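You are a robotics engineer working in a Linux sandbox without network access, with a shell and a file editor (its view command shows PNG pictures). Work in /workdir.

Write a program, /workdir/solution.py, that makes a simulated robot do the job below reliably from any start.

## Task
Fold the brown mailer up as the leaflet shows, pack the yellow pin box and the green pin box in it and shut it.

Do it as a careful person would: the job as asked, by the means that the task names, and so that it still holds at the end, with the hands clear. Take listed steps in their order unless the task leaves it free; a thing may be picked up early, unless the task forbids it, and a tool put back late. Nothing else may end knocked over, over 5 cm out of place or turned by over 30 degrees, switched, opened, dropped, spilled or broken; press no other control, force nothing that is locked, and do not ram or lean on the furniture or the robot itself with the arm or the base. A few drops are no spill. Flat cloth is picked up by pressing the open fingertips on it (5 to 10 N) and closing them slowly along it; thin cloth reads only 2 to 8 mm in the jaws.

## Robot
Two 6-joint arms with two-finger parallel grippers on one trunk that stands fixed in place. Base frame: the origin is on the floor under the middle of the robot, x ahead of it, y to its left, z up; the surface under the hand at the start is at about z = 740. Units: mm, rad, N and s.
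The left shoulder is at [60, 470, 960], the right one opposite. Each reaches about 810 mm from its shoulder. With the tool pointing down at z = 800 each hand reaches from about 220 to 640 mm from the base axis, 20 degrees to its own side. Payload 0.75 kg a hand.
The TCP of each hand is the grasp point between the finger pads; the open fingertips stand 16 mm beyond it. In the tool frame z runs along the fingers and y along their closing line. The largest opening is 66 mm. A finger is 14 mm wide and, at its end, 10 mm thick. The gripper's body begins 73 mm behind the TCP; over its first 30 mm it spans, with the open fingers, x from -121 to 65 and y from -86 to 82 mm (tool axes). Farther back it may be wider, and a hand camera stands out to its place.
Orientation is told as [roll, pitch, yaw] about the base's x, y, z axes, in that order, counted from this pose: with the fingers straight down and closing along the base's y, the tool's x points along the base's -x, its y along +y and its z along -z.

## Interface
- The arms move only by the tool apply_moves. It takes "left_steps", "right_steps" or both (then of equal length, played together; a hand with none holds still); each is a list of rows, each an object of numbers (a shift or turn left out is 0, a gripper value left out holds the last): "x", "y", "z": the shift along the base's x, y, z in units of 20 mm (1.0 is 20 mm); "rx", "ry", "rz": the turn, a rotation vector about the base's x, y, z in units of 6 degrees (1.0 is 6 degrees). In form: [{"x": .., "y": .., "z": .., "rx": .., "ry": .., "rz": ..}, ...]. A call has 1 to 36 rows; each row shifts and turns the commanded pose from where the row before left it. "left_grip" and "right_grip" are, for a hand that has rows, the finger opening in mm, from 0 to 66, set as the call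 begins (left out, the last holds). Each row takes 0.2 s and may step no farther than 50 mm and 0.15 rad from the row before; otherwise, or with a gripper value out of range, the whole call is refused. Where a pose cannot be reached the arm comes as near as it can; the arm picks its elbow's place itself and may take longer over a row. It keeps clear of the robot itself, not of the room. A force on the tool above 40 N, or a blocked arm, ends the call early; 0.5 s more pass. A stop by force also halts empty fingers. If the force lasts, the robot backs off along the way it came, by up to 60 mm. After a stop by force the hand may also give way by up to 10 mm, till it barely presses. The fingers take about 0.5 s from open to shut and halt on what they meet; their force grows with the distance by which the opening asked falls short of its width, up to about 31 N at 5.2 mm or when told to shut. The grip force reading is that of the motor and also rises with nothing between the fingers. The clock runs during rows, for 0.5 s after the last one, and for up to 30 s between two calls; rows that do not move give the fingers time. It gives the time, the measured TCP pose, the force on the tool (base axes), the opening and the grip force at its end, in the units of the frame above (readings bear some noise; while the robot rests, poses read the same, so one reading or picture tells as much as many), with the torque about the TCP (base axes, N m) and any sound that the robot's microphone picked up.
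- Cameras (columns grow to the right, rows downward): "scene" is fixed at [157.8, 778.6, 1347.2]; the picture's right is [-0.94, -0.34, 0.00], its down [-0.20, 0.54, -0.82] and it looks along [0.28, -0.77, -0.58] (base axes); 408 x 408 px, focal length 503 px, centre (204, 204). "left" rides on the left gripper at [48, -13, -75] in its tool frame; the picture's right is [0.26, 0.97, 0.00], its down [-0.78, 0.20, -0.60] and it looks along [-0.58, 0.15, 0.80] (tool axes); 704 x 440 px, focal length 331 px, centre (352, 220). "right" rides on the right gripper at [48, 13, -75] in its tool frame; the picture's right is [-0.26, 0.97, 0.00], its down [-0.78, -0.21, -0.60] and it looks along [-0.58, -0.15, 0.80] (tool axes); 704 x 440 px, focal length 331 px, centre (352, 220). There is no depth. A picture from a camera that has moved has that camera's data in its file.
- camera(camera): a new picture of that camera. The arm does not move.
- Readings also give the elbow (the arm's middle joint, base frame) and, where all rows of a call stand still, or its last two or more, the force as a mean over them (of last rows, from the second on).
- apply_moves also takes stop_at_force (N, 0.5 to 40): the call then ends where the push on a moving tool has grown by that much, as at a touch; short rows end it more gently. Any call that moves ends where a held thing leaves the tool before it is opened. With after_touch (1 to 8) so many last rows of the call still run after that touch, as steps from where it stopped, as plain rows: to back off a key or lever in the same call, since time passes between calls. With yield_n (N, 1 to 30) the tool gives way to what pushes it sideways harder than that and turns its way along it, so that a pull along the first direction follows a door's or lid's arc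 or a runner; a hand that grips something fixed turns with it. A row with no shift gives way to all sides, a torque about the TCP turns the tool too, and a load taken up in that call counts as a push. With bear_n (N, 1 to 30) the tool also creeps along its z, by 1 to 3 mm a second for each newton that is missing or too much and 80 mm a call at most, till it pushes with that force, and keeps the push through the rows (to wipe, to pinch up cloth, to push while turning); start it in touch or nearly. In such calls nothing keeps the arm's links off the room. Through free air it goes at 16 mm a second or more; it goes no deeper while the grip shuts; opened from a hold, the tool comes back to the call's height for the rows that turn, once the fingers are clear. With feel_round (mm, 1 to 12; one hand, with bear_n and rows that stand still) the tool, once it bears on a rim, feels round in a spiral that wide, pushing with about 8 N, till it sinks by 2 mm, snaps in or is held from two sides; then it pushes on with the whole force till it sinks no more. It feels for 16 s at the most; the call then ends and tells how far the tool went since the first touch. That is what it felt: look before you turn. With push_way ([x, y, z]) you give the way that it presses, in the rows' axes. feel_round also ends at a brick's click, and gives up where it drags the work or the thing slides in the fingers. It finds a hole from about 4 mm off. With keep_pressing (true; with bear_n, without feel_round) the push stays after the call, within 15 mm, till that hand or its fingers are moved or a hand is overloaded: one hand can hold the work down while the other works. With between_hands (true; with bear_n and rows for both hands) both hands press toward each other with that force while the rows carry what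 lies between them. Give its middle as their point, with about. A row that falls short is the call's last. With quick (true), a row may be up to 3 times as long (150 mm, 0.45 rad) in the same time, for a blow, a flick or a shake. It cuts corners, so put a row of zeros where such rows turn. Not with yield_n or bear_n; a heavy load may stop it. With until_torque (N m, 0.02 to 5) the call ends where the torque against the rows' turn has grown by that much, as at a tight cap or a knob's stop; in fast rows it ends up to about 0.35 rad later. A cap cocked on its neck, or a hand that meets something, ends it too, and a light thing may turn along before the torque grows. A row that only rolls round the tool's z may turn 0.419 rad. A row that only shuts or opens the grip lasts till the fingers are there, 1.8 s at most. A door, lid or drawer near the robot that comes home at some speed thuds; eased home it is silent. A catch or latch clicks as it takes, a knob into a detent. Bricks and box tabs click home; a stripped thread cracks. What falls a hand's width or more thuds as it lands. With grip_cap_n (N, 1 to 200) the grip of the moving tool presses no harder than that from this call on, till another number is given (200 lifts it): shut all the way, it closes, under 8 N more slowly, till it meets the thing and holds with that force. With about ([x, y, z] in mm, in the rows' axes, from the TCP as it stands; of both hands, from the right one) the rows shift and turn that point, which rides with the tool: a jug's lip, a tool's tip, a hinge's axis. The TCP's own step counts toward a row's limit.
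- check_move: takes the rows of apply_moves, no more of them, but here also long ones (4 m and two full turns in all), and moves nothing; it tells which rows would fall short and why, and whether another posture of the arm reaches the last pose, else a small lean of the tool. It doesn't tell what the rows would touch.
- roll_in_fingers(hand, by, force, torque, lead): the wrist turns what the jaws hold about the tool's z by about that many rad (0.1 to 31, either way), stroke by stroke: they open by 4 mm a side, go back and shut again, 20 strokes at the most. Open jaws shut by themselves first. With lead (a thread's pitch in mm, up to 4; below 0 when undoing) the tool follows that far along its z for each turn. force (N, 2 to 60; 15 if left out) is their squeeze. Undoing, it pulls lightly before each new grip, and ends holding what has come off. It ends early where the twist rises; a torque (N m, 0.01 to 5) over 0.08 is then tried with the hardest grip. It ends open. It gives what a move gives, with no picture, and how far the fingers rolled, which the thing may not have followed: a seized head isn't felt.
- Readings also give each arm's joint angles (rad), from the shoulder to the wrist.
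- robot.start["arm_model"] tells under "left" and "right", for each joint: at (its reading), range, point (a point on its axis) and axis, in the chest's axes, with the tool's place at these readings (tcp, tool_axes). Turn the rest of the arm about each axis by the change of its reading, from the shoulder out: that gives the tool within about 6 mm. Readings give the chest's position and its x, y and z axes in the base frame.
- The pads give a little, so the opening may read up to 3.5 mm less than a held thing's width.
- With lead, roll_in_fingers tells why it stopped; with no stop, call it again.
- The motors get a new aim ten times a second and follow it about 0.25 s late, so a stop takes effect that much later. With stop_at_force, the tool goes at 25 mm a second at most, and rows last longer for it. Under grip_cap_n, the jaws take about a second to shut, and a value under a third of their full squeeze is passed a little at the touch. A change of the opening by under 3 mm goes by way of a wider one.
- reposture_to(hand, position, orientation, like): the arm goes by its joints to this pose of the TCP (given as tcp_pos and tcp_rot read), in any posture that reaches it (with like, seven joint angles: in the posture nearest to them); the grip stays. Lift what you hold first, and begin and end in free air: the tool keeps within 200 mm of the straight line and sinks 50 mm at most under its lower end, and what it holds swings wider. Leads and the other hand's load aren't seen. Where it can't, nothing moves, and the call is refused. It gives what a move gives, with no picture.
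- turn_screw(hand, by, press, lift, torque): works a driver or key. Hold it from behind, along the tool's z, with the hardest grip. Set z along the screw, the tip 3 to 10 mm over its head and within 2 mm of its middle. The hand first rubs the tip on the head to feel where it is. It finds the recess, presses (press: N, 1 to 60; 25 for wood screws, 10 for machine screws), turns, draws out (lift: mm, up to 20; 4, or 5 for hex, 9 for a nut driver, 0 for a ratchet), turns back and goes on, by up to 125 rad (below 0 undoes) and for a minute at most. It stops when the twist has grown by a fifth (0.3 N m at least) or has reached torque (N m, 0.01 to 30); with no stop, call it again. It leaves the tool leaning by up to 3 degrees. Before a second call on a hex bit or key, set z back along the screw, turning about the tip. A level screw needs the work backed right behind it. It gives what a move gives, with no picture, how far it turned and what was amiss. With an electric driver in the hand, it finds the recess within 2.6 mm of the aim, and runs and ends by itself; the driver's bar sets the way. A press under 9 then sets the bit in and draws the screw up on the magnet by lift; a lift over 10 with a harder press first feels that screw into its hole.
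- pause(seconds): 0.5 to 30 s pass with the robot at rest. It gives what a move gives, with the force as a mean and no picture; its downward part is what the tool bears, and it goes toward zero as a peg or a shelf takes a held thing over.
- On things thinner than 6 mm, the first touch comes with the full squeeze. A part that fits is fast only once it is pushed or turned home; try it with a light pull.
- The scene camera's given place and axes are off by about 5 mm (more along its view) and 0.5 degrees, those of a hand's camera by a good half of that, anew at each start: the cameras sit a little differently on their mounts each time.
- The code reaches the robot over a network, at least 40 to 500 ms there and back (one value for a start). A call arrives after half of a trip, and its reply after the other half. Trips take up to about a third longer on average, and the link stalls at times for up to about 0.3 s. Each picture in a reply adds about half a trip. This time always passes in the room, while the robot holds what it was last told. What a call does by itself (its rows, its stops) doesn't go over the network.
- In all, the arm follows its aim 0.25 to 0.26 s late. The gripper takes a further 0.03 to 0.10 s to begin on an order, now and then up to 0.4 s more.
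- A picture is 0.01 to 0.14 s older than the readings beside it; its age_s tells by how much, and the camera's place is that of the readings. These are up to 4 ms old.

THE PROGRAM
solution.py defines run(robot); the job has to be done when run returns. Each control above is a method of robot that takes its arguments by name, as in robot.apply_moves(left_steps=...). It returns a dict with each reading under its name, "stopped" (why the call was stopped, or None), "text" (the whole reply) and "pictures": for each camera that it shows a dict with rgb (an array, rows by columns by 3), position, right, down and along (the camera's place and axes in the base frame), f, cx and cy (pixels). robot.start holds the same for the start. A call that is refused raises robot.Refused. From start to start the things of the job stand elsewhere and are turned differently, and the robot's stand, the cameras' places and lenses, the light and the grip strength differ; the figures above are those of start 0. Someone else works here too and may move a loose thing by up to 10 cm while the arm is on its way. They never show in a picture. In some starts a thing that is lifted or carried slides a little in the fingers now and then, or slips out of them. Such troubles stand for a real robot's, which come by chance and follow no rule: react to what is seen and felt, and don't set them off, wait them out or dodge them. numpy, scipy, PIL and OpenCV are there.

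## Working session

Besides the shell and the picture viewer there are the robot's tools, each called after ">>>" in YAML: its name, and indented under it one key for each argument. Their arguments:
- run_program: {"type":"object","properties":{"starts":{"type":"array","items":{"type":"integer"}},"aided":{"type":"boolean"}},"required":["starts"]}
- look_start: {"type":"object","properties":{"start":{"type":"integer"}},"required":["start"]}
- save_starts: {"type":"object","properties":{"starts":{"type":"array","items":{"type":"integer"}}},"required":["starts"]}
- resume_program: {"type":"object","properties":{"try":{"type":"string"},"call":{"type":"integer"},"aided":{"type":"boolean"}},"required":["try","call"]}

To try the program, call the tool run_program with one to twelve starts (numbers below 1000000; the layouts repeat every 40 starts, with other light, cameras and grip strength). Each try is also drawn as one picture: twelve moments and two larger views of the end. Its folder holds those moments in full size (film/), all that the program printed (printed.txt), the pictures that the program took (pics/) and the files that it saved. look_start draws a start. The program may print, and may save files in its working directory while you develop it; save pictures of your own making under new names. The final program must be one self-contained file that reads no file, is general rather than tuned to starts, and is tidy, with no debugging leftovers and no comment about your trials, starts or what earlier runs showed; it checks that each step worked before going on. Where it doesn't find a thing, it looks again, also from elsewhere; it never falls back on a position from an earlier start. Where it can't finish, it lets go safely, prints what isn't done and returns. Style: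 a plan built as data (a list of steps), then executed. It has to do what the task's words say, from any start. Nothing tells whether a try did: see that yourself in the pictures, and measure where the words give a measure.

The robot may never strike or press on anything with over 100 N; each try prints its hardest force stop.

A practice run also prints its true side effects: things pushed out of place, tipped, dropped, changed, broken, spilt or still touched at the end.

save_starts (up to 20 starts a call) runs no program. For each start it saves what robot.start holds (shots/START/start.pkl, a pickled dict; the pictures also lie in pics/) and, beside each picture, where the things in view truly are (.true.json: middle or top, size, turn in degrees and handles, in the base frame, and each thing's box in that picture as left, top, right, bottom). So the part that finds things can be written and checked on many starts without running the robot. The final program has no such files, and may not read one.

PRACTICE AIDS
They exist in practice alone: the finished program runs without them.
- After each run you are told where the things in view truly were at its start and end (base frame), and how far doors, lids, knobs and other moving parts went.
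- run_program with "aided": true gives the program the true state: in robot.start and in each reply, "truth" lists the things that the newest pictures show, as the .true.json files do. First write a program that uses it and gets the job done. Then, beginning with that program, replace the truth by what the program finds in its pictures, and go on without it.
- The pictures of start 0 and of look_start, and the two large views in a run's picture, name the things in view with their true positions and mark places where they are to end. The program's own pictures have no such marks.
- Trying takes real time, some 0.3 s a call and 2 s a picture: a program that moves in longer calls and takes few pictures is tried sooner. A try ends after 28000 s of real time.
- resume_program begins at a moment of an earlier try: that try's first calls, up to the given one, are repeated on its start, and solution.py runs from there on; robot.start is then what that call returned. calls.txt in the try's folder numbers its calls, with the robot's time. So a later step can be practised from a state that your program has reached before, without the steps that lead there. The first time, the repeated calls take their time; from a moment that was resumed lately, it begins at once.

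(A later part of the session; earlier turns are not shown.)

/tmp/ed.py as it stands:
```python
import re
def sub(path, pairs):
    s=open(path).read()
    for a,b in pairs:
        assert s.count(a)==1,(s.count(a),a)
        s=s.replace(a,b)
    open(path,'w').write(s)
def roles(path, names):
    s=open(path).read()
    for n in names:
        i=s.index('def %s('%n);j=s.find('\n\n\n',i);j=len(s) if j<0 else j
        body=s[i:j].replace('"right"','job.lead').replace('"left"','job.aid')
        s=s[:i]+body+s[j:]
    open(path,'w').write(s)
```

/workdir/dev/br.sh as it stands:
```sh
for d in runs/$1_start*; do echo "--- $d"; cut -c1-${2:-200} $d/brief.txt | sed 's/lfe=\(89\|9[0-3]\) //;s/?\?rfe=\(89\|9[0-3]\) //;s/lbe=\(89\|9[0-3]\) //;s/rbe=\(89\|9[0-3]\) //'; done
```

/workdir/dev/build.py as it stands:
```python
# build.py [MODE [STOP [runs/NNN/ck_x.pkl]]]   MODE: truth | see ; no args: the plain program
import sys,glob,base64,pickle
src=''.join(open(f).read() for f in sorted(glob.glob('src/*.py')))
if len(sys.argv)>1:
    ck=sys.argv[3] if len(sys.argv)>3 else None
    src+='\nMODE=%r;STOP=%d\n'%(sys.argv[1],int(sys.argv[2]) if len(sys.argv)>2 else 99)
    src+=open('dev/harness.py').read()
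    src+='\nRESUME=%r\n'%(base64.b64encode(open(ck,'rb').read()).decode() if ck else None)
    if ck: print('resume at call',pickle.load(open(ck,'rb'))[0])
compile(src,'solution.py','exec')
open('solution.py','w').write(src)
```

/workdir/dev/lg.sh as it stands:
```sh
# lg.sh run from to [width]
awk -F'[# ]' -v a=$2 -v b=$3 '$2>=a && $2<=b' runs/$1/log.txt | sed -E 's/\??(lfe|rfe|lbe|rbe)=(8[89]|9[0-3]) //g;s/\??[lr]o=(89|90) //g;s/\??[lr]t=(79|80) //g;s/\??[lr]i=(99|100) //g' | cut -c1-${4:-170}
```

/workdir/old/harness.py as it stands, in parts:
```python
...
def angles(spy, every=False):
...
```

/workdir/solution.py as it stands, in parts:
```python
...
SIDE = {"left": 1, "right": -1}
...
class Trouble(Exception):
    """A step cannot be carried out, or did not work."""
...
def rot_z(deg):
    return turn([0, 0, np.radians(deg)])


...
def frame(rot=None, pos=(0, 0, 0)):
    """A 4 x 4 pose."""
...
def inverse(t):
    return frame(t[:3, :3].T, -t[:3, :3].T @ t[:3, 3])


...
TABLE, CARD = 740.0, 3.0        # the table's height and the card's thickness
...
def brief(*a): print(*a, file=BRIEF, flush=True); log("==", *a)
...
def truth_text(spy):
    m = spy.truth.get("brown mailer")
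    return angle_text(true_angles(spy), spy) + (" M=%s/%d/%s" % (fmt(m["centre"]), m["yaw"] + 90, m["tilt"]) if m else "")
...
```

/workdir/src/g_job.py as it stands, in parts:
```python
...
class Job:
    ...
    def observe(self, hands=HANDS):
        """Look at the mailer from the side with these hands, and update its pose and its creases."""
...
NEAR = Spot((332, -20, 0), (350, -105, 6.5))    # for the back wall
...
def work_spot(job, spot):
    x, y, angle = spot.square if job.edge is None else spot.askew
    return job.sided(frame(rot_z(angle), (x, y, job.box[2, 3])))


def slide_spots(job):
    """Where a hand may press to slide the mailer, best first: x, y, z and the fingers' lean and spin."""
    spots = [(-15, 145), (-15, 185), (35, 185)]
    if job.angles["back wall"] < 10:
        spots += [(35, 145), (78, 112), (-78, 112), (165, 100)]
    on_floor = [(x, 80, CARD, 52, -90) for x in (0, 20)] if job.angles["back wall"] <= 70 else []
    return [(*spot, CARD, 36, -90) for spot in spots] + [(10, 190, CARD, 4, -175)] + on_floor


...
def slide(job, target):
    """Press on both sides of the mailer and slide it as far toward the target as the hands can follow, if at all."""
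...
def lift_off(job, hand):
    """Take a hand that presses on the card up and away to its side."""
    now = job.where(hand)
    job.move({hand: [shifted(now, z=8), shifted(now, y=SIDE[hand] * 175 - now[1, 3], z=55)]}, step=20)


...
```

```bash
cd /workdir && bash dev/lg.sh 073_start94 26 62 200; echo; bash dev/lg.sh 067_start14 26 50 200
```

```text
#26 slide:1074 L(91,153,7) e(-2,3,0) F(-9,9,11) w0 R(-82,27,7) e(0,2,-1) F(14,-4,2) w0 |  M=(420,91,742)/36/0
#27 slide:1076 L(-14,139,57) e(0,0,-0) F(5,-1,-10) w0 R(0,-73,59) e(1,3,0) F(8,11,-9) w0 |  M=(419,90,742)/35/0
#28 observe:994 L(46,195,138) e(-2,-1,-2) F(1,-1,-9) w66 R(97,-230,140) e(1,1,0) F(-2,-1,-9) w66 |  M=(419,90,742)/35/0
#30 fit err (-0.4,0.4) 0.6 q0.96 
#31 slide:1071 L(-18,140,17) e(0,-1,2) F(-2,3,6) w0 R(3,-77,18) e(1,-1,1) F(-17,-3,7) w0 |  M=(419,90,742)/35/0
#32 slide:1072 L(-18,142,7) e(0,1,-0) F(-1,2,11) w0 R(2,-77,8) e(0,0,-0) F(-6,-2,11) w0 |  M=(419,90,741)/35/0
#33 slide:1074 L(31,164,7) e(-4,1,-0) F(-12,6,14) w0 R(-104,0,7) e(-4,6,-2) F(17,3,0) w0 |  M=(421,95,742)/28/0
#34 slide:1076 L(-13,137,58) e(2,-2,1) F(9,-2,-12) w0 R(-3,-78,59) e(-2,-2,1) F(7,11,-9) w0 |  M=(420,95,742)/28/0
#35 observe:994 L(48,197,141) e(0,1,1) F(1,-1,-10) w66 R(101,-226,139) e(4,5,-1) F(-2,0,-8) w66 |  M=(420,95,742)/28/0
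#37 fit err (0.5,-0.1) 0.3 q0.96 
#38 slide:1071 L(-20,139,17) e(-2,-1,2) F(-3,8,7) w0 R(1,-75,17) e(-1,1,1) F(-17,-5,6) w0 |  M=(420,95,742)/28/0
#39 slide:1072 L(-19,142,7) e(-1,2,-1) F(-4,7,16) w0 R(3,-76,8) e(1,0,-0) F(-14,-2,14) w0 |  M=(420,95,741)/28/0
#40 slide:1074 L(6,165,7) e(-4,2,-0) F(-13,3,13) w0 R(-106,-16,7) e(-4,6,-2) F(16,6,0) w0 |  M=(421,100,742)/25/0
#41 slide:1076 L(-13,140,57) e(2,0,0) F(9,-4,-11) w0 R(-1,-76,60) e(-1,-1,1) F(6,10,-9) w0 |  M=(420,100,742)/25/0
#42 observe:994 L(46,198,140) e(-2,2,-0) F(0,0,-9) w66 R(98,-228,142) e(1,2,2) F(-2,-1,-8) w66 |  M=(420,100,742)/25/0
#44 fit err (0.5,0.3) 0.3 q0.96 
#45 slide:1071 L(-17,142,14) e(0,2,-1) F(-4,8,8) w0 R(3,-74,16) e(1,2,-1) F(-17,-6,8) w0 |  M=(420,100,742)/25/0
#46 slide:1072 L(-18,143,7) e(0,3,-0) F(-5,9,15) w0 R(1,-76,8) e(-1,0,-0) F(-4,-1,14) w0 |  M=(420,100,741)/25/0
#47 slide:1074 L(-5,159,7) e(-5,1,0) F(-9,-1,10) w0 R(-108,-27,7) e(-4,4,-2) F(15,5,2) w0 |  M=(420,103,742)/24/0
#48 slide:1076 L(-18,141,56) e(-3,1,-2) F(0,-1,-10) w0 R(0,-75,61) e(0,1,3) F(7,12,-9) w0 |  M=(420,103,742)/24/0
#49 observe:994 L(47,196,141) e(-1,0,1) F(1,-1,-10) w66 R(96,-229,141) e(-1,2,1) F(-1,0,-8) w66 |  M=(420,103,742)/24/0
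#51 fit err (0.0,-0.1) 0.4 q0.95 
#52 slide:1071 L(-15,142,17) e(2,2,2) F(-5,7,8) w0 R(2,-76,17) e(0,0,1) F(-17,-6,7) w0 |  M=(420,103,742)/24/0
#53 slide:1072 L(-16,142,6) e(2,2,-1) F(-2,11,17) w0 R(2,-76,8) e(0,0,-1) F(-5,-3,10) w0 |  M=(420,102,741)/24/0
#54 slide:1074 L(-8,155,7) e(-4,-1,-0) F(-13,1,14) w0 R(-108,-33,7) e(-5,3,-2) F(15,6,1) w0 |  M=(420,103,742)/24/0
#55 slide:1076 L(-16,139,56) e(-1,0,-2) F(4,-3,-11) w0 R(1,-76,60) e(2,0,1) F(6,12,-8) w0 |  M=(420,103,742)/24/0
#56 observe:994 L(50,196,139) e(2,-1,-1) F(1,-1,-9) w66 R(96,-227,143) e(0,4,3) F(-1,-1,-8) w66 |  M=(420,103,742)/24/0
#58 fit err (0.1,0.1) 0.5 q0.96 
#59 slide:1071 L(-17,141,17) e(0,2,2) F(-5,6,7) w0 R(1,-77,16) e(-1,-1,-1) F(-15,-5,5) w0 |  M=(420,103,742)/24/0
#60 slide:1072 L(-18,141,7) e(0,1,-1) F(-1,5,16) w0 R(1,-78,8) e(-1,-1,-0) F(-13,-3,13) w0 |  M=(420,102,741)/24/0
#61 slide:1074 L(-10,154,7) e(-4,-2,-0) F(-11,1,13) w0 R(-108,-33,7) e(-5,4,-2) F(13,6,1) w0 |  M=(420,103,742)/23/0
#62 slide:1076 L(-15,139,57) e(-1,0,0) F(4,-1,-10) w0 R(2,-77,59) e(2,-2,1) F(8,11,-10) w0 |  M=(419,103,742)/23/0

#26 slide:1069 L(-19,140,58) e(0,0,0) F(4,-8,-9) w0 R(-13,-140,56) e(-1,0,-1) F(-1,0,-8) w0 |  M=(393,83,742)/35/0
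#27 observe:988 L(175,134,138) e(0,0,-2) F(-10,8,1) w66 R(-65,-221,142) e(0,1,2) F(17,-1,-4) w66 |  M=(393,83,742)/35/0
#29 fit err (-0.8,-0.4) 0.5 q0.96 
#30 slide:1064 L(-19,142,16) e(-1,2,1) F(-2,8,7) w0 R(38,-139,16) e(-1,1,1) F(-21,-2,6) w0 |  M=(393,83,742)/35/0
#31 slide:1065 L(-20,144,7) e(-1,3,-0) F(-3,13,17) w0 R(38,-141,7) e(0,-1,-0) F(-19,-1,13) w0 |  M=(393,83,742)/35/0
#32 slide:1066 L(31,161,7) e(-1,3,-0) F(-9,7,12) w0 R(-38,-119,7) e(2,-3,0) F(19,-2,6) w0 |  M=(370,92,742)/12/0
#33 slide:1069 L(-15,139,58) e(1,-1,0) F(9,-6,-10) w0 R(35,-139,56) e(-1,1,-1) F(3,1,-7) w0 |  M=(369,92,742)/12/0
#34 observe:988 L(104,184,140) e(-1,1,0) F(-12,3,1) w66 R(27,-238,140) e(0,2,0) F(14,6,-5) w66 |  M=(369,92,742)/12/0
#36 fit err (-0.3,0.3) 0.5 q0.95 
#37 slide:1064 L(-16,139,15) e(1,0,-0) F(-6,6,7) w0 R(80,-106,15) e(1,0,-1) F(-17,-9,5) w0 |  M=(369,92,742)/12/0
#38 slide:1065 L(-17,141,7) e(-1,1,-0) F(-1,3,16) w0 R(79,-107,7) e(0,-1,-0) F(1,0,13) w0 |  M=(369,92,741)/12/0
#39 slide:1066 L(16,152,7) e(-1,0,0) F(-12,3,13) w0 R(25,-114,7) e(2,-3,0) F(17,7,7) w0 |  M=(353,101,741)/-5/0
#40 slide:1069 L(-14,138,56) e(0,-1,-1) F(6,-2,-10) w0 R(76,-107,56) e(-1,-1,-1) F(0,1,-8) w0 |  M=(352,102,742)/-6/0
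#41 observe:988 L(47,197,139) e(-1,0,-1) F(1,-2,-9) w66 R(96,-231,141) e(-1,-1,1) F(11,10,-5) w66 |  M=(352,102,742)/-6/0
#43 fit err (0.4,-0.2) 0.8 q0.92 
#44 survey:1713 L(30,179,150) e(1,0,0) F(-13,6,-0) w66 R(46,-180,151) e(2,-1,1) F(-13,-17,-2) w66 |  M=(352,102,742)/-6/0
#47 survey:1713 L(3,176,129) e(0,0,-1) F(9,-2,0) w66 R(25,-174,130) e(1,-1,0) F(11,14,-2) w66 |  M=(352,102,742)/-6/0
#50 survey:1713 L(47,180,141) e(-1,0,1) F(-13,8,-1) w66 R(61,-185,140) e(1,0,-0) F(-11,-18,-2) w66 |  M=(352,102,742)/-6/0
```

```bash
cd /workdir && python - <<'E'
import sys; sys.path.insert(0,'/tmp')
from ed import sub
sub('src/g_job.py',[
('''    on_floor = [(x, 80, CARD, 52, -90) for x in (0, 20)] if job.angles["back wall"] <= 70 else []
    return [(*spot, CARD, 36, -90) for spot in spots] + [(10, 190, CARD, 4, -175)] + on_floor
''','''    elif job.angles["back wall"] <= 70:
        spots += [(0, 85), (20, 85)]
    return [(*spot, CARD, 36, -90) for spot in spots] + [(10, 190, CARD, 4, -175)]
'''),
])
E
python /tmp/t_slide.py
python dev/build.py see 6 && cat >> solution.py <<'E'

_cb = crease_back; ONCE = []
def crease_back(job):
    if ONCE: return _cb(job)
    ONCE.append(1); lift_off(job, job.aid); job.observe()
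    piv = frame(pos=(-10, SIDE[job.aid] * 84, 0))
    for _ in range(2):
        brief("test slide", slide(job, work_spot(job, NEAR) @ piv @ frame(rot_z(22 * SIDE[job.lead])) @ inverse(piv)), truth_text(job.hands.robot)); job.observe()
    raise Trouble("test")
E
```

```text
left True 0 [(1, [(-14, 139), (19, -79)])]
left True 10 [(1, [(-15, 139), (20, -79)])]
left True 20 [(1, [(33, 179), (21, -79)])]
left True 27 [(1, [(18, 79), (21, -79)])]
left True 35 [('none', ['left'])]
left True 45 [('none', ['left'])]
left True -15 [(1, [(-12, 139), (17, -79)])]
right True 0 [(1, [(19, 79), (-14, -139)])]
right True 10 [(1, [(20, 79), (-15, -139)])]
right True 20 [(1, [(21, 79), (33, -179)])]
right True 27 [(1, [(21, 79), (18, -79)])]
right True 35 [('none', ['right'])]
right True 45 [('none', ['right'])]
right True -15 [(1, [(17, 79), (-12, -139)])]
right False 0 [(1, [(-15, 139), (-15, -139)])]
right False 10 [(1, [(-14, 139), (34, -179)])]
right False 20 [(1, [(-13, 139), (18, -79)])]
right False 27 [('none', ['right'])]
right False 35 [('none', ['right'])]
right False 45 [('none', ['right'])]
right False -15 [(1, [(-16, 139), (-13, -139)])]
```

>>> run_program:
  starts: [94,134,174]
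  aided: true

```text
start 94: the program ran to its end; ended at 349 s after 195 calls; force stops 0; side effects: none; picture: runs/074_start94/film.png
truly, at the start (base frame, mm): brown mailer middle [411.0, 76.0, 741.0], turned -39.0 degrees; yellow pin box middle [302.0, 333.0, 748.0], turned -161.0 degrees; brown mailer inside top [413.0, 79.0, 743.0], turned -39.0 degrees; green pin box middle [596.0, -169.0, 748.0], turned -3.0 degrees; brown mailer left lid wing middle [431.0, 262.0, 741.0], turned to 0.0 degrees (shut 90.0, open 0.0); brown mailer tuck flap middle [556.0, 254.0, 741.0], turned to -0.0 degrees (shut 90.0, open 0.0); brown mailer lid middle [509.0, 197.0, 741.0], turned to -0.0 degrees (shut 90.0, open 0.0); brown mailer left back ear middle [373.0, 207.0, 741.0], turned to 0.0 degrees (shut 90.0, open 0.0); leaflet middle [707.0, 349.0, 873.0], turned -44.0 degrees; brown mailer back wall middle [461.0, 137.0, 741.0], turned to -0.0 degrees (shut 90.0, open 0.0); brown mailer left outer wall middle [317.0, 152.0, 741.0], turned to -0.0 degrees (shut 90.0, open 0.0); brown mailer left wall top middle [293.0, 172.0, 741.0], turned to -0.0 degrees (shut 90.0, open 0.0); brown mailer left inner wall middle [270.0, 191.0, 741.0], turned to -0.0 degrees (shut 90.0, open 0.0); brown mailer right lid wing middle [589.0, 133.0, 741.0], turned to 0.0 degrees (shut 90.0, open 0.0); brown mailer right back ear middle [547.0, 65.0, 741.0], turned to 0.0 degrees (shut 90.0, open 0.0); brown mailer left front ear middle [275.0, 87.0, 741.0], turned to -0.0 degrees (shut 90.0, open 0.0)
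truly, at the end (base frame, mm): brown mailer middle [324.0, 38.0, 741.0], turned -64.0 degrees; yellow pin box middle [315.0, 370.0, 748.0], turned 179.0 degrees; brown mailer inside top [327.0, 39.0, 743.0], turned -64.0 degrees; green pin box middle [596.0, -169.0, 748.0], turned -3.0 degrees; brown mailer left lid wing middle [352.0, 164.0, 843.0], turned to -4.9 degrees (shut 90.0, open 0.0); brown mailer left back ear middle [328.0, 164.0, 767.0], turned to 0.5 degrees (shut 90.0, open 0.0); brown mailer right front ear middle [303.0, -97.0, 742.0], turned to 0.0 degrees (shut 90.0, open 0.0); brown mailer left inner wall middle [245.0, 201.0, 743.0], turned to 0.1 degrees (shut 90.0, open 0.0); brown mailer left wall top middle [258.0, 174.0, 742.0], turned to 0.4 degrees (shut 90.0, open 0.0); brown mailer right inner wall middle [403.0, -126.0, 742.0], turned to 0.1 degrees (shut 90.0, open 0.0); brown mailer right wall top middle [390.0, -99.0, 742.0], turned to -0.1 degrees (shut 90.0, open 0.0); brown mailer left outer wall middle [271.0, 147.0, 742.0], turned to 0.6 degrees (shut 90.0, open 0.0); brown mailer right outer wall middle [376.0, -71.0, 742.0], turned to 0.0 degrees (shut 90.0, open 0.0); brown mailer tuck flap middle [412.0, 80.0, 914.0], turned to 0.1 degrees (shut 90.0, open 0.0); brown mailer lid middle [395.0, 72.0, 843.0], turned to 0.9 degrees (shut 90.0, open 0.0); brown mailer right lid wing middle [440.0, -20.0, 843.0], turned to -1.2 degrees (shut 90.0, open 0.0)
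truly, parts that move: brown mailer left lid wing turns from 90 (shut) to 0 (open) degrees: 0 at the start, -39.2 to 67.8 on the way, -4.9 at the end; brown mailer tuck flap turns from 90 (shut) to 0 (open) degrees: -0 at the start, -0 to 0.1 on the way, 0.1 at the end; brown mailer lid turns from 90 (shut) to 0 (open) degrees: -0 at the start, -5.7 to 13.6 on the way, 0.9 at the end; brown mailer left back ear turns from 90 (shut) to 0 (open) degrees: 0 at the start, 0 to 1.4 on the way, 0.5 at the end; brown mailer back wall turns from 90 (shut) to 0 (open) degrees: -0 at the start, -1.4 to 129.3 on the way, 74.4 at the end; brown mailer left outer wall turns from 90 (shut) to 0 (open) degrees: -0 at the start, -0.1 to 1 on the way, 0.6 at the end; brown mailer left wall top turns from 90 (shut) to 0 (open) degrees: -0 at the start, -0.2 to 0.7 on the way, 0.4 at the end; brown mailer left inner wall turns from 90 (shut) to 0 (open) degrees: -0 at the start, -0 to 0.2 on the way, 0.1 at the end
FAILED 5 fold the front wall up the left hand cannot reach a place that it needs

start 134: the program ran to its end; ended at 371 s after 187 calls; force stops 0; side effects: none; picture: runs/074_start134/film.png
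truly, at the start (base frame, mm): brown mailer middle [411.0, 76.0, 741.0], turned -39.0 degrees; yellow pin box middle [302.0, 333.0, 748.0], turned -161.0 degrees; brown mailer inside top [413.0, 79.0, 743.0], turned -39.0 degrees; green pin box middle [596.0, -169.0, 748.0], turned -3.0 degrees; brown mailer left back ear middle [373.0, 207.0, 741.0], turned to 0.0 degrees (shut 90.0, open 0.0); brown mailer left outer wall middle [317.0, 152.0, 741.0], turned to -0.0 degrees (shut 90.0, open 0.0); brown mailer left wall top middle [293.0, 172.0, 741.0], turned to -0.0 degrees (shut 90.0, open 0.0); brown mailer left lid wing middle [431.0, 262.0, 741.0], turned to 0.0 degrees (shut 90.0, open 0.0); brown mailer left inner wall middle [270.0, 191.0, 741.0], turned to -0.0 degrees (shut 90.0, open 0.0); brown mailer back wall middle [461.0, 137.0, 741.0], turned to -0.0 degrees (shut 90.0, open 0.0); brown mailer lid middle [510.0, 197.0, 741.0], turned to -0.0 degrees (shut 90.0, open 0.0); brown mailer left front ear middle [275.0, 87.0, 741.0], turned to -0.0 degrees (shut 90.0, open 0.0); brown mailer tuck flap middle [556.0, 254.0, 741.0], turned to -0.0 degrees (shut 90.0, open 0.0); brown mailer front wall middle [361.0, 15.0, 741.0], turned to 0.0 degrees (shut 90.0, open 0.0); brown mailer right back ear middle [547.0, 65.0, 741.0], turned to 0.0 degrees (shut 90.0, open 0.0); brown mailer right lid wing middle [589.0, 133.0, 741.0], turned to 0.0 degrees (shut 90.0, open 0.0)
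truly, at the end (base frame, mm): brown mailer middle [428.0, 44.0, 741.0], turned -97.0 degrees; yellow pin box middle [314.0, 368.0, 748.0], turned 179.0 degrees; brown mailer inside top [432.0, 43.0, 743.0], turned -97.0 degrees; green pin box middle [596.0, -169.0, 748.0], turned -3.0 degrees; brown mailer right lid wing middle [474.0, -64.0, 847.0], turned to 0.7 degrees (shut 90.0, open 0.0); brown mailer right inner wall middle [407.0, -137.0, 742.0], turned to -0.0 degrees (shut 90.0, open 0.0); brown mailer left inner wall middle [449.0, 224.0, 742.0], turned to 0.1 degrees (shut 90.0, open 0.0); brown mailer left front ear middle [383.0, 161.0, 767.0], turned to -15.2 degrees (shut 90.0, open 0.0); brown mailer right wall top middle [411.0, -107.0, 742.0], turned to 0.5 degrees (shut 90.0, open 0.0); brown mailer left lid wing middle [497.0, 138.0, 847.0], turned to 0.1 degrees (shut 90.0, open 0.0); brown mailer left wall top middle [445.0, 194.0, 742.0], turned to 0.5 degrees (shut 90.0, open 0.0); brown mailer right front ear middle [357.0, -61.0, 767.0], turned to -15.2 degrees (shut 90.0, open 0.0); brown mailer right outer wall middle [414.0, -77.0, 742.0], turned to 0.3 degrees (shut 90.0, open 0.0); brown mailer right back ear middle [480.0, -72.0, 767.0], turned to -30.6 degrees (shut 90.0, open 0.0); brown mailer left outer wall middle [442.0, 164.0, 742.0], turned to 0.2 degrees (shut 90.0, open 0.0); brown mailer left back ear middle [500.0, 148.0, 767.0], turned to -15.3 degrees (shut 90.0, open 0.0)
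truly, parts that move: brown mailer left back ear turns from 90 (shut) to 0 (open) degrees: 0 at the start, -31.5 to 0.1 on the way, -15.3 at the end; brown mailer left outer wall turns from 90 (shut) to 0 (open) degrees: -0 at the start, -0.1 to 0.2 on the way, 0.2 at the end; brown mailer left wall top turns from 90 (shut) to 0 (open) degrees: -0 at the start, -0.2 to 0.8 on the way, 0.5 at the end; brown mailer left lid wing turns from 90 (shut) to 0 (open) degrees: 0 at the start, -36.7 to 43.2 on the way, 0.1 at the end; brown mailer left inner wall turns from 90 (shut) to 0 (open) degrees: -0 at the start, -0 to 0.2 on the way, 0.1 at the end; brown mailer back wall turns from 90 (shut) to 0 (open) degrees: -0 at the start, -0 to 147.7 on the way, 85.9 at the end; brown mailer lid turns from 90 (shut) to 0 (open) degrees: -0 at the start, -10.2 to 6.6 on the way, 1 at the end; brown mailer left front ear turns from 90 (shut) to 0 (open) degrees: -0 at the start, -31.5 to 0.2 on the way, -15.2 at the end
DONE

start 174: the program ran to its end; ended at 477 s after 254 calls; force stops 0; side effects: none; picture: runs/074_start174/film.png
truly, at the start (base frame, mm): brown mailer middle [411.0, 76.0, 741.0], turned -39.0 degrees; yellow pin box middle [302.0, 333.0, 748.0], turned -161.0 degrees; brown mailer inside top [413.0, 79.0, 743.0], turned -39.0 degrees; green pin box middle [596.0, -169.0, 748.0], turned -3.0 degrees; brown mailer left back ear middle [373.0, 207.0, 741.0], turned to 0.0 degrees (shut 90.0, open 0.0); brown mailer left outer wall middle [317.0, 152.0, 741.0], turned to -0.0 degrees (shut 90.0, open 0.0); brown mailer left wall top middle [293.0, 172.0, 741.0], turned to -0.0 degrees (shut 90.0, open 0.0); brown mailer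 left lid wing middle [431.0, 262.0, 741.0], turned to 0.0 degrees (shut 90.0, open 0.0); brown mailer left inner wall middle [270.0, 191.0, 741.0], turned to -0.0 degrees (shut 90.0, open 0.0); brown mailer back wall middle [461.0, 137.0, 741.0], turned to -0.0 degrees (shut 90.0, open 0.0); brown mailer lid middle [510.0, 197.0, 741.0], turned to -0.0 degrees (shut 90.0, open 0.0); brown mailer left front ear middle [275.0, 87.0, 741.0], turned to -0.0 degrees (shut 90.0, open 0.0); brown mailer front wall middle [361.0, 15.0, 741.0], turned to 0.0 degrees (shut 90.0, open 0.0); brown mailer tuck flap middle [556.0, 254.0, 741.0], turned to -0.0 degrees (shut 90.0, open 0.0); brown mailer right back ear middle [547.0, 65.0, 741.0], turned to 0.0 degrees (shut 90.0, open 0.0); brown mailer right lid wing middle [589.0, 133.0, 741.0], turned to 0.0 degrees (shut 90.0, open 0.0)
truly, at the end (base frame, mm): brown mailer middle [425.0, 43.0, 741.0], turned -90.0 degrees; yellow pin box middle [315.0, 370.0, 748.0], turned 179.0 degrees; brown mailer inside top [429.0, 43.0, 743.0], turned -90.0 degrees; green pin box middle [596.0, -169.0, 748.0], turned -3.0 degrees; brown mailer right inner wall middle [425.0, -139.0, 743.0], turned to 0.1 degrees (shut 90.0, open 0.0); brown mailer left inner wall middle [425.0, 225.0, 742.0], turned to 0.0 degrees (shut 90.0, open 0.0); brown mailer right lid wing middle [504.0, -59.0, 844.0], turned to -0.6 degrees (shut 90.0, open 0.0); brown mailer right wall top middle [425.0, -109.0, 742.0], turned to -0.1 degrees (shut 90.0, open 0.0); brown mailer left lid wing middle [505.0, 145.0, 843.0], turned to -3.4 degrees (shut 90.0, open 0.0); brown mailer left wall top middle [425.0, 195.0, 742.0], turned to 0.5 degrees (shut 90.0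, open 0.0); brown mailer right front ear middle [360.0, -64.0, 768.0], turned to -37.0 degrees (shut 90.0, open 0.0); brown mailer left front ear middle [365.0, 154.0, 768.0], turned to -22.4 degrees (shut 90.0, open 0.0); brown mailer right outer wall middle [425.0, -78.0, 742.0], turned to 0.8 degrees (shut 90.0, open 0.0); brown mailer left outer wall middle [425.0, 164.0, 742.0], turned to 0.0 degrees (shut 90.0, open 0.0); brown mailer right back ear middle [484.0, -69.0, 767.0], turned to -0.4 degrees (shut 90.0, open 0.0); brown mailer left back ear middle [484.0, 156.0, 767.0], turned to -0.0 degrees (shut 90.0, open 0.0)
truly, parts that move: brown mailer left back ear turns from 90 (shut) to 0 (open) degrees: 0 at the start, 0 to 1.4 on the way, -0 at the end; brown mailer left outer wall turns from 90 (shut) to 0 (open) degrees: -0 at the start, -0.1 to 0.8 on the way, 0 at the end; brown mailer left wall top turns from 90 (shut) to 0 (open) degrees: -0 at the start, -0.2 to 0.9 on the way, 0.5 at the end; brown mailer left lid wing turns from 90 (shut) to 0 (open) degrees: 0 at the start, -42.6 to 42.4 on the way, -3.4 at the end; brown mailer left inner wall turns from 90 (shut) to 0 (open) degrees: -0 at the start, -0 to 0.2 on the way, 0 at the end; brown mailer back wall turns from 90 (shut) to 0 (open) degrees: -0 at the start, -0.5 to 133.8 on the way, 75.1 at the end; brown mailer lid turns from 90 (shut) to 0 (open) degrees: -0 at the start, -3.9 to 11.1 on the way, 0.6 at the end; brown mailer left front ear turns from 90 (shut) to 0 (open) degrees: -0 at the start, -44.1 to 0.6 on the way, -22.4 at the end
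DONE
```

```bash
cd /workdir && bash dev/br.sh 074 200; for s in 94 134 174; do echo $s; grep "crease_back\|slide:10[78][5-9]\|^==" runs/074_start$s/log.txt | cut -c1-170 | tail -22; done
```

```text
--- runs/074_start134
edge 44 239
edge 44 236
test slide True B=56 ?lw=-6 M=(321,106,741)/11/0
test slide True B=56 lw=-6 M=(317,107,741)/15/0
#109 TROUBLE test ['fold_back_wall:1307', 'crease_back:2045'] ?B=56 lw=-6 M=(317,107,741)/15/0
4 d the back wall up #144 t261 x2 ?B=88 lbe=-15 rbe=-31 lw=2 M=(330,101,741)/2/0
--- runs/074_start174
edge 44 235
edge 44 235
test slide True B=51 ?lw=-7 M=(327,107,741)/9/0
test slide True B=51 lw=-7 M=(324,105,741)/12/0
#109 TROUBLE test ['fold_back_wall:1307', 'crease_back:2045'] ?B=51 lw=-7 M=(324,105,741)/12/0
4 d the back wall up #183 t319 x3 ?B=78 lw=-5 M=(333,99,741)/3/0
#188 fit err (-0.3,0.5) 0.2 q0.82 B:83/78
#188 TROUBLE the mailer has moved ['bring:1106', 'drag:1087', 'hold_back:1173', 'check_hold:1024'] B=78 L=11 lw=-5 M=(328,78,742)/8/0
#194 fit err (-1.5,0.4) 0.3 q0.71 
#194 fit err (-1.5,0.5) 0.3 q0.71 
#198 fit err (-0.1,0.7) 0.1 q0.86 B:84/78
#198 TROUBLE the mailer has moved ['bring:1106', 'drag:1087', 'hold_back:1173', 'check_hold:1024'] B=78 L=10 lw=-4 M=(323,58,742)/13/1
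#204 fit err (-0.4,0.2) 0.4 q0.75 
#208 fit err (0.2,-0.2) 0.3 q0.84 B:86/78
#208 TROUBLE the mailer has moved ['bring:1106', 'drag:1087', 'hold_back:1173', 'check_hold:1024'] B=78 L=11 M=(309,59,742)/13/0
#214 fit err (-0.4,0.5) 0.2 q0.78 
#214 fit err (-0.4,0.5) 0.2 q0.79 
#224 fit err (-0.6,0.5) 0.2 q0.77 
#224 fit err (-0.5,0.5) 0.2 q0.76 
--- runs/074_start94
edge 44 236
#92 fit err (3.3,-8.1) -0.3 q0.73 
#92 fit err (3.5,-8.4) -0.4 q0.72 
#92 fit err (3.2,-7.6) -0.3 q0.73 
#92 fit err (3.3,-8.0) -0.3 q0.73 
#92 fit err (4.0,-9.0) -0.4 q0.73 F:13/1
test slide True B=53 ?lw=-8 M=(324,105,741)/10/0
test slide True B=53 lw=-8 M=(322,104,741)/14/0
#110 TROUBLE test ['fold_back_wall:1307', 'crease_back:2045'] ?B=53 lw=-8 M=(322,104,741)/14/0
#150 fit err (0.1,-0.4) -0.0 q0.81 B:82/74
#150 TROUBLE the mailer has moved ['bring:1106', 'drag:1087', 'hold_back:1173', 'check_hold:1024'] B=74 L=14 lw=-5 M=(322,81,742)/12/1
#161 TROUBLE the mailer has moved ['bring:1106', 'drag:1087', 'hold_back:1173', 'check_hold:1024'] B=81 L=8 lw=-6 M=(323,57,743)/19/1
#167 fit err (1.3,1.3) 0.2 q0.60 
#167 fit err (0.5,0.0) 0.1 q0.67 T:-26/0
#167 fit err (1.2,1.4) 0.2 q0.59 
4 d the back wall up #167 t306 x2 ?B=75 lw=-5 M=(322,58,741)/20/0
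#172 fit err (0.9,0.1) 0.3 q0.86 B:87/79
#172 TROUBLE the mailer has moved ['bring:1106', 'drag:1087', 'hold_back:1173', 'check_hold:1024'] B=79 L=10 lw=-5 M=(325,38,743)/25/1
#180 fit err (1.2,1.5) 0.0 q0.58 
#180 fit err (0.5,0.1) -0.0 q0.66 T:-30/0
#180 fit err (1.1,1.2) 0.0 q0.59 
#180 TROUBLE the left hand cannot reach a place that it needs ['bring:1106', 'drag:1087', 'hold_back:1167'] ?B=74 lw=-5 M=(324,38,741)/26/0
#183 TROUBLE the left hand cannot reach a place that it needs ['bring:1106', 'drag:1087', 'hold_back:1167'] ?B=74 lw=-5 M=(324,38,741)/26/0
#186 TROUBLE the left hand cannot reach a place that it needs ['bring:1106', 'drag:1087', 'hold_back:1167'] ?B=74 lw=-5 M=(324,38,741)/26/0
#189 TROUBLE the left hand cannot reach a place that it needs ['bring:1106', 'drag:1087', 'hold_back:1167'] ?B=74 lw=-5 M=(324,38,741)/26/0
#192 TROUBLE the left hand cannot reach a place that it needs ['bring:1106', 'drag:1087', 'hold_back:1167'] ?B=74 lw=-5 M=(324,38,741)/26/0
FAILED 5 fold the front wall up the left hand cannot reach a place that it needs
94
#137 crease_back:1287 L(15,74,20) e(7,6,1) F(4,4,12) w0 | B=114 lw=-5 M=(329,105,741)/6/0
#138 crease_back:1289 L(9,74,18) e(1,6,-1) F(7,2,11) w0 | B=126 lw=-5 M=(328,105,741)/7/0
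#139 crease_back:1289 L(8,73,16) e(0,5,-3) F(0,6,20) w0 | B=129 lw=-5 rw=-3 M=(328,105,741)/7/0
#141 crease_back:1291 L(90,163,41) e(0,0,-0) F(-17,0,6) w0 | B=74 lw=-5 M=(326,105,743)/8/1
== #150 fit err (0.1,-0.4) -0.0 q0.81 B:82/74
== #150 TROUBLE the mailer has moved ['bring:1106', 'drag:1087', 'hold_back:1173', 'check_hold:1024'] B=74 L=14 lw=-5 M=(322,81,742)/12/1
== #161 TROUBLE the mailer has moved ['bring:1106', 'drag:1087', 'hold_back:1173', 'check_hold:1024'] B=81 L=8 lw=-6 M=(323,57,743)/19/1
== #167 fit err (1.3,1.3) 0.2 q0.60 
== #167 fit err (0.5,0.0) 0.1 q0.67 T:-26/0
== #167 fit err (1.2,1.4) 0.2 q0.59 
== 4 d the back wall up #167 t306 x2 ?B=75 lw=-5 M=(322,58,741)/20/0
== #172 fit err (0.9,0.1) 0.3 q0.86 B:87/79
== #172 TROUBLE the mailer has moved ['bring:1106', 'drag:1087', 'hold_back:1173', 'check_hold:1024'] B=79 L=10 lw=-5 M=(325,38,743)/25/1
== #180 fit err (1.2,1.5) 0.0 q0.58 
== #180 fit err (0.5,0.1) -0.0 q0.66 T:-30/0
== #180 fit err (1.1,1.2) 0.0 q0.59 
== #180 TROUBLE the left hand cannot reach a place that it needs ['bring:1106', 'drag:1087', 'hold_back:1167'] ?B=74 lw=-5 M=(324,38,741)/26/0
== #183 TROUBLE the left hand cannot reach a place that it needs ['bring:1106', 'drag:1087', 'hold_back:1167'] ?B=74 lw=-5 M=(324,38,741)/26/0
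== #186 TROUBLE the left hand cannot reach a place that it needs ['bring:1106', 'drag:1087', 'hold_back:1167'] ?B=74 lw=-5 M=(324,38,741)/26/0
== #189 TROUBLE the left hand cannot reach a place that it needs ['bring:1106', 'drag:1087', 'hold_back:1167'] ?B=74 lw=-5 M=(324,38,741)/26/0
== #192 TROUBLE the left hand cannot reach a place that it needs ['bring:1106', 'drag:1087', 'hold_back:1167'] ?B=74 lw=-5 M=(324,38,741)/26/0
== FAILED 5 fold the front wall up the left hand cannot reach a place that it needs
134
== edge 44 236
#98 slide:1075 L(-56,187,7) e(1,2,0) F(11,2,5) w0 R(17,-65,6) e(-1,-2,-1) F(-7,-15,11) w0 | B=56 ?lw=-6 M=(322,106,741)/11/0
#99 slide:1077 L(31,181,55) e(-2,2,-3) F(0,0,-11) w0 R(22,-79,58) e(1,0,1) F(7,4,-8) w0 | B=56 ?lw=-6 M=(321,106,741)/11/0
== test slide True B=56 ?lw=-6 M=(321,106,741)/11/0
#105 slide:1075 L(14,184,7) e(-1,3,0) F(12,-2,2) w0 R(21,-78,6) e(-1,-1,-1) F(-11,-12,12) w0 | B=56 ?lw=-6 M=(318,107,742)/15/0
#106 slide:1077 L(31,180,58) e(-2,0,0) F(0,-2,-12) w0 R(21,-79,57) e(-1,0,0) F(6,4,-7) w0 | B=56 lw=-6 M=(317,107,741)/15/0
== test slide True B=56 lw=-6 M=(317,107,741)/15/0
== #109 TROUBLE test ['fold_back_wall:1307', 'crease_back:2045'] ?B=56 lw=-6 M=(317,107,741)/15/0
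#115 slide:1075 L(131,144,5) e(2,3,-2) F(-10,4,6) w0 R(18,-93,6) e(1,-1,-1) F(14,12,5) w0 | B=56 lw=-6 M=(330,101,741)/7/0
#116 slide:1077 L(34,178,58) e(-1,-1,1) F(1,0,-10) w0 R(19,-80,53) e(0,-1,-4) F(-1,-1,-8) w0 | B=56 lw=-6 M=(329,100,741)/7/0
#122 slide:1075 L(37,142,7) e(1,1,0) F(-12,4,12) w0 R(18,-80,6) e(-1,-1,-1) F(15,7,6) w0 | B=56 ?lw=-6 M=(344,105,742)/-3/0
#123 slide:1077 L(-15,139,57) e(-1,-1,-0) F(2,-1,-10) w0 R(18,-78,58) e(-1,1,1) F(4,7,-9) w0 | B=56 ?lw=-6 M=(343,105,742)/-4/0
#131 crease_back:1279 L(101,158,28) e(-1,0,0) F(-15,1,7) w0 | B=56 lw=-6 M=(343,104,742)/-4/0
#132 crease_back:1281 L(98,75,31) e(1,1,-1) F(-15,6,7) w0 | B=58 M=(343,104,744)/-4/1
#133 crease_back:1287 L(61,75,40) e(-2,0,-4) F(19,-4,-11) w0 | B=87 lw=2 M=(342,104,745)/-3/2
#134 crease_back:1287 L(32,72,42) e(-3,4,-8) F(17,0,-10) w0 | B=103 lw=2 M=(332,105,743)/2/1
#135 crease_back:1287 L(20,72,35) e(2,4,-3) F(15,0,-5) w0 | B=119 lw=2 M=(331,105,741)/3/0
#136 crease_back:1287 L(19,71,27) e(11,2,8) F(7,5,18) w0 | B=128 rbe=-19 lw=2 M=(331,105,741)/3/0
#137 crease_back:1289 L(15,70,25) e(7,2,6) F(10,1,16) w0 | B=132 rbe=-31 lw=2 rw=-8 M=(330,105,741)/3/0
#138 crease_back:1289 L(11,70,23) e(3,2,3) F(13,-2,19) w0 | B=140 lbe=-10 rbe=-45 lw=2 rw=-5 M=(329,105,741)/4/0
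#140 crease_back:1291 L(89,162,42) e(-1,-1,0) F(-15,0,6) w0 | B=127 lbe=-15 rbe=-31 ?lw=2 rw=5 M=(329,104,742)/4/0
== 4 d the back wall up #144 t261 x2 ?B=88 lbe=-15 rbe=-31 lw=2 M=(330,101,741)/2/0
174
#171 crease_back:1281 L(100,75,27) e(0,1,-0) F(-16,6,7) w0 | B=51 lw=-5 M=(354,100,746)/-9/3
#172 crease_back:1287 L(62,76,40) e(0,2,-4) F(21,-3,-9) w0 | B=88 lw=-5 M=(352,101,748)/-7/4
#173 crease_back:1287 L(34,76,42) e(-1,8,-8) F(18,2,-9) w0 | B=101 lw=-5 M=(340,103,748)/0/4
#174 crease_back:1287 L(24,77,32) e(5,9,-6) F(20,3,-7) w0 | B=119 lw=-5 M=(338,103,745)/1/2
#175 crease_back:1287 L(17,75,21) e(9,7,2) F(8,7,13) w0 | B=128 lw=-5 M=(335,103,741)/3/0
#176 crease_back:1289 L(15,75,20) e(7,6,1) F(13,5,14) w0 | B=130 rbe=-6 lw=-5 rw=-4 M=(335,103,741)/3/0
#177 crease_back:1289 L(13,74,19) e(5,6,0) F(9,4,19) w0 | B=132 rbe=-9 lw=-5 rw=-7 M=(334,103,741)/3/0
#179 crease_back:1291 L(90,165,41) e(0,1,-0) F(-16,0,6) w0 | B=78 lw=-5 M=(332,102,743)/5/1
== 4 d the back wall up #183 t319 x3 ?B=78 lw=-5 M=(333,99,741)/3/0
== #188 fit err (-0.3,0.5) 0.2 q0.82 B:83/78
== #188 TROUBLE the mailer has moved ['bring:1106', 'drag:1087', 'hold_back:1173', 'check_hold:1024'] B=78 L=11 lw=-5 M=(328,78,742)/8/0
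== #194 fit err (-1.5,0.4) 0.3 q0.71 
== #194 fit err (-1.5,0.5) 0.3 q0.71 
== #198 fit err (-0.1,0.7) 0.1 q0.86 B:84/78
== #198 TROUBLE the mailer has moved ['bring:1106', 'drag:1087', 'hold_back:1173', 'check_hold:1024'] B=78 L=10 lw=-4 M=(323,58,742)/13/1
== #204 fit err (-0.4,0.2) 0.4 q0.75 
== #208 fit err (0.2,-0.2) 0.3 q0.84 B:86/78
== #208 TROUBLE the mailer has moved ['bring:1106', 'drag:1087', 'hold_back:1173', 'check_hold:1024'] B=78 L=11 M=(309,59,742)/13/0
== #214 fit err (-0.4,0.5) 0.2 q0.78 
== #214 fit err (-0.4,0.5) 0.2 q0.79 
== #224 fit err (-0.6,0.5) 0.2 q0.77 
== #224 fit err (-0.5,0.5) 0.2 q0.76 
```

```bash
cd /workdir && bash dev/lg.sh 074_start174 125 145 170; echo ...; bash dev/lg.sh 074_start174 164 190 170; echo; bash dev/lg.sh 074_start134 141 156 170
```

```text
#126 fit err (-1.1,-0.8) 0.4 q0.91 
#127 press_down:1116 R(-21,-84,16) e(0,0,0) F(-5,-11,6) w44 | B=49 ?lw=-7 M=(348,104,742)/-3/0
#128 press_down:1117 R(-21,-83,8) e(0,1,-0) F(-6,-9,7) w44 | B=49 ?lw=-7 M=(348,104,742)/-3/0
#129 press_down:1118 R(-22,-84,7) e(-1,0,-1) F(5,11,14) w44 | B=49 ?lw=-7 M=(349,103,742)/-5/0
#130 fit err (-0.1,0.4) 0.7 q0.89 
#131 crease_back:1279 L(106,161,25) e(0,2,2) F(-15,1,7) w0 | B=49 lw=-7 M=(350,102,743)/-5/1
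#132 crease_back:1281 L(102,75,27) e(1,1,1) F(-16,5,7) w0 | B=51 lw=-6 M=(350,101,746)/-6/3
#133 crease_back:1287 L(62,76,41) e(-1,2,-3) F(19,-3,-9) w0 | B=84 lw=-5 M=(348,101,749)/-4/5
#134 crease_back:1287 L(34,76,41) e(-1,8,-9) F(18,1,-9) w0 | B=97 lw=-5 M=(336,102,749)/3/5
#135 crease_back:1287 L(19,76,30) e(1,7,-8) F(16,1,-8) w0 | B=91 lw=-5 M=(324,101,742)/9/1
#136 crease_back:1287 L(15,73,19) e(7,5,-0) F(7,3,7) w0 | B=90 lw=-5 M=(321,101,742)/12/0
#137 crease_back:1289 L(5,75,12) e(-3,6,-7) F(6,2,5) w0 | B=86 lw=-5 M=(314,100,742)/15/0
#138 crease_back:1289 L(1,75,10) e(-7,7,-9) F(-4,5,2) w0 | B=85 L=2 lw=-5 M=(313,100,742)/17/0
#139 pause {'stopped': None, 'time': 230.4, 'left_force': [0.1, 2.2, 1.3], 'left_mean force': [-0.94, 2.72, 1.62], 'right_force': [-1.1, 1.5, 18.5], 'right_mean force': [
#140 crease_back:1291 L(90,163,42) e(0,0,0) F(-15,0,6) w0 | B=54 lw=-5 M=(312,98,742)/17/0
#141 lift_off:1125 R(-29,-174,65) e(-1,1,2) F(6,9,-10) w44 | B=54 lw=-5 M=(313,96,741)/16/0
#142 observe:994 L(-32,190,139) e(1,1,-1) F(12,0,-5) w66 R(-3,-240,140) e(0,0,0) F(-3,0,-9) w66 | ?B=54 lw=-5 M=(313,96,741)/16/0
#144 fit err (-1.8,-0.5) 0.9 q0.94 
#145 slide:1072 L(33,179,17) e(-1,0,2) F(-5,6,8) w0 R(24,-82,16) e(2,-2,1) F(-11,-9,7) w0 | B=54 lw=-5 M=(313,96,741)/16/0
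...
#165 fit err (-0.9,-0.9) 0.6 q0.90 
#166 press_down:1116 R(-21,-86,16) e(0,-2,0) F(-4,-11,6) w44 | B=50 ?lw=-5 M=(351,104,742)/-6/0
#167 press_down:1117 R(-22,-83,8) e(-1,1,-0) F(-5,-8,10) w44 | B=50 ?lw=-5 M=(351,104,742)/-6/0
#168 press_down:1118 R(-23,-83,7) e(-2,1,-1) F(4,8,14) w44 | B=50 ?lw=-5 M=(352,102,742)/-7/0
#169 fit err (0.1,0.2) 1.1 q0.88 
#170 crease_back:1279 L(104,158,24) e(-1,0,-0) F(-17,2,7) w0 | B=50 lw=-5 M=(353,102,742)/-7/0
#171 crease_back:1281 L(100,75,27) e(0,1,-0) F(-16,6,7) w0 | B=51 lw=-5 M=(354,100,746)/-9/3
#172 crease_back:1287 L(62,76,40) e(0,2,-4) F(21,-3,-9) w0 | B=88 lw=-5 M=(352,101,748)/-7/4
#173 crease_back:1287 L(34,76,42) e(-1,8,-8) F(18,2,-9) w0 | B=101 lw=-5 M=(340,103,748)/0/4
#174 crease_back:1287 L(24,77,32) e(5,9,-6) F(20,3,-7) w0 | B=119 lw=-5 M=(338,103,745)/1/2
#175 crease_back:1287 L(17,75,21) e(9,7,2) F(8,7,13) w0 | B=128 lw=-5 M=(335,103,741)/3/0
#176 crease_back:1289 L(15,75,20) e(7,6,1) F(13,5,14) w0 | B=130 rbe=-6 lw=-5 rw=-4 M=(335,103,741)/3/0
#177 crease_back:1289 L(13,74,19) e(5,6,0) F(9,4,19) w0 | B=132 rbe=-9 lw=-5 rw=-7 M=(334,103,741)/3/0
#178 pause {'stopped': None, 'time': 310.0, 'left_force': [7.9, 3.5, 19.6], 'left_mean force': [7.65, 3.41, 19.67], 'right_force': [-1.6, 0.7, 19.2], 'right_mean force': 
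#179 crease_back:1291 L(90,165,41) e(0,1,-0) F(-16,0,6) w0 | B=78 lw=-5 M=(332,102,743)/5/1
#180 lift_off:1125 R(-27,-175,62) e(1,0,0) F(5,9,-9) w44 | ?B=78 lw=-5 M=(333,99,741)/3/0
#181 observe:994 L(-39,190,138) e(1,1,-2) F(12,0,-6) w66 R(6,-239,141) e(1,1,1) F(-1,1,-9) w66 | ?B=78 lw=-5 M=(333,99,741)/3/0
#183 fit err (0.1,0.0) 0.5 q0.93 
#184 hold_back:1167 L(72,165,98) e(-1,0,-0) F(-8,2,6) w48 | B=77 lw=-5 M=(333,99,741)/3/0
#185 hold_back:1168 L(51,72,70) e(-1,0,-0) F(4,1,5) w48 | B=77 lw=-5 M=(327,86,741)/3/0
#186 hold_back:1169 L(50,71,69) e(-2,-1,-1) F(0,1,7) w2 | B=78 L=11 lw=-5 M=(328,78,742)/8/0
#187 observe:994 R(-35,-235,140) e(0,-1,-0) F(11,6,-4) w66 | B=78 L=11 lw=-5 M=(328,78,742)/8/0
#189 get_clear:1811 L(63,87,69) e(-3,0,-1) F(2,-1,4) w26 R(-46,-212,139) e(-1,-2,-1) F(13,5,-4) w66 | B=77 lw=-5 M=(327,78,741)/9/0
#190 get_clear:1820 L(67,136,94) e(0,-1,1) F(9,-4,-12) w26 | B=77 lw=-5 M=(327,78,741)/9/0

#141 lift_off:1125 R(-28,-175,62) e(-1,0,-0) F(5,9,-9) w44 | B=88 lbe=-15 rbe=-31 lw=2 M=(330,101,741)/2/0
#142 observe:994 L(-31,189,139) e(0,0,-1) F(12,0,-6) w66 R(-6,-240,140) e(0,0,-0) F(-2,0,-9) w66 | ?B=88 lbe=-15 rbe=-31 lw=2 M=(330,101,741)/2/0
#144 fit err (-0.1,-0.9) 0.3 q0.94 
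#145 hold_back:1167 L(53,165,100) e(-1,0,2) F(-9,2,7) w48 | B=88 lbe=-15 ?rbe=-31 lw=2 M=(330,101,741)/2/0
#146 hold_back:1168 L(52,71,71) e(0,-1,1) F(-8,4,7) w48 | B=88 lbe=-15 ?rbe=-31 lw=2 M=(330,101,741)/2/0
#147 hold_back:1168 L(51,70,70) e(-1,-2,0) F(-8,2,6) w48 | B=88 lbe=-15 ?rbe=-31 lw=2 M=(330,101,741)/2/0
#148 hold_back:1168 L(52,71,70) e(0,-1,-0) F(2,-2,6) w48 | B=88 lbe=-15 ?rbe=-31 lw=2 M=(330,101,741)/2/0
#149 hold_back:1169 L(52,71,69) e(0,-1,-1) F(3,-1,6) w3 | B=88 lbe=-15 ?rbe=-31 M=(330,101,742)/2/0
#150 observe:994 R(-27,-237,139) e(1,-1,-1) F(12,7,-3) w66 | B=88 lbe=-15 ?rbe=-31 M=(330,101,742)/2/0
#151 fit err (-1.3,1.7) 0.2 q0.88 
#152 drag:1091 L(135,14,70) e(1,1,0) F(-11,5,7) w3 | B=88 lbe=-15 ?rbe=-31 M=(410,50,742)/-1/0
#153 let_back_go:1177 L(54,69,70) e(2,1,0) F(-10,6,6) w40 | B=88 lbe=-15 ?rbe=-31 M=(410,50,741)/-1/0
#154 let_back_go:1178 L(53,175,107) e(1,0,2) F(13,-3,-11) w40 | ?B=88 lbe=-15 ?rbe=-31 M=(410,50,741)/-1/0
#155 observe:994 L(-19,215,141) e(1,0,1) F(12,-2,-5) w66 R(-21,-215,140) e(-1,0,0) F(-13,-5,0) w66 | ?B=88 lbe=-15 rbe=-31 M=(410,50,741)/-1/0
```

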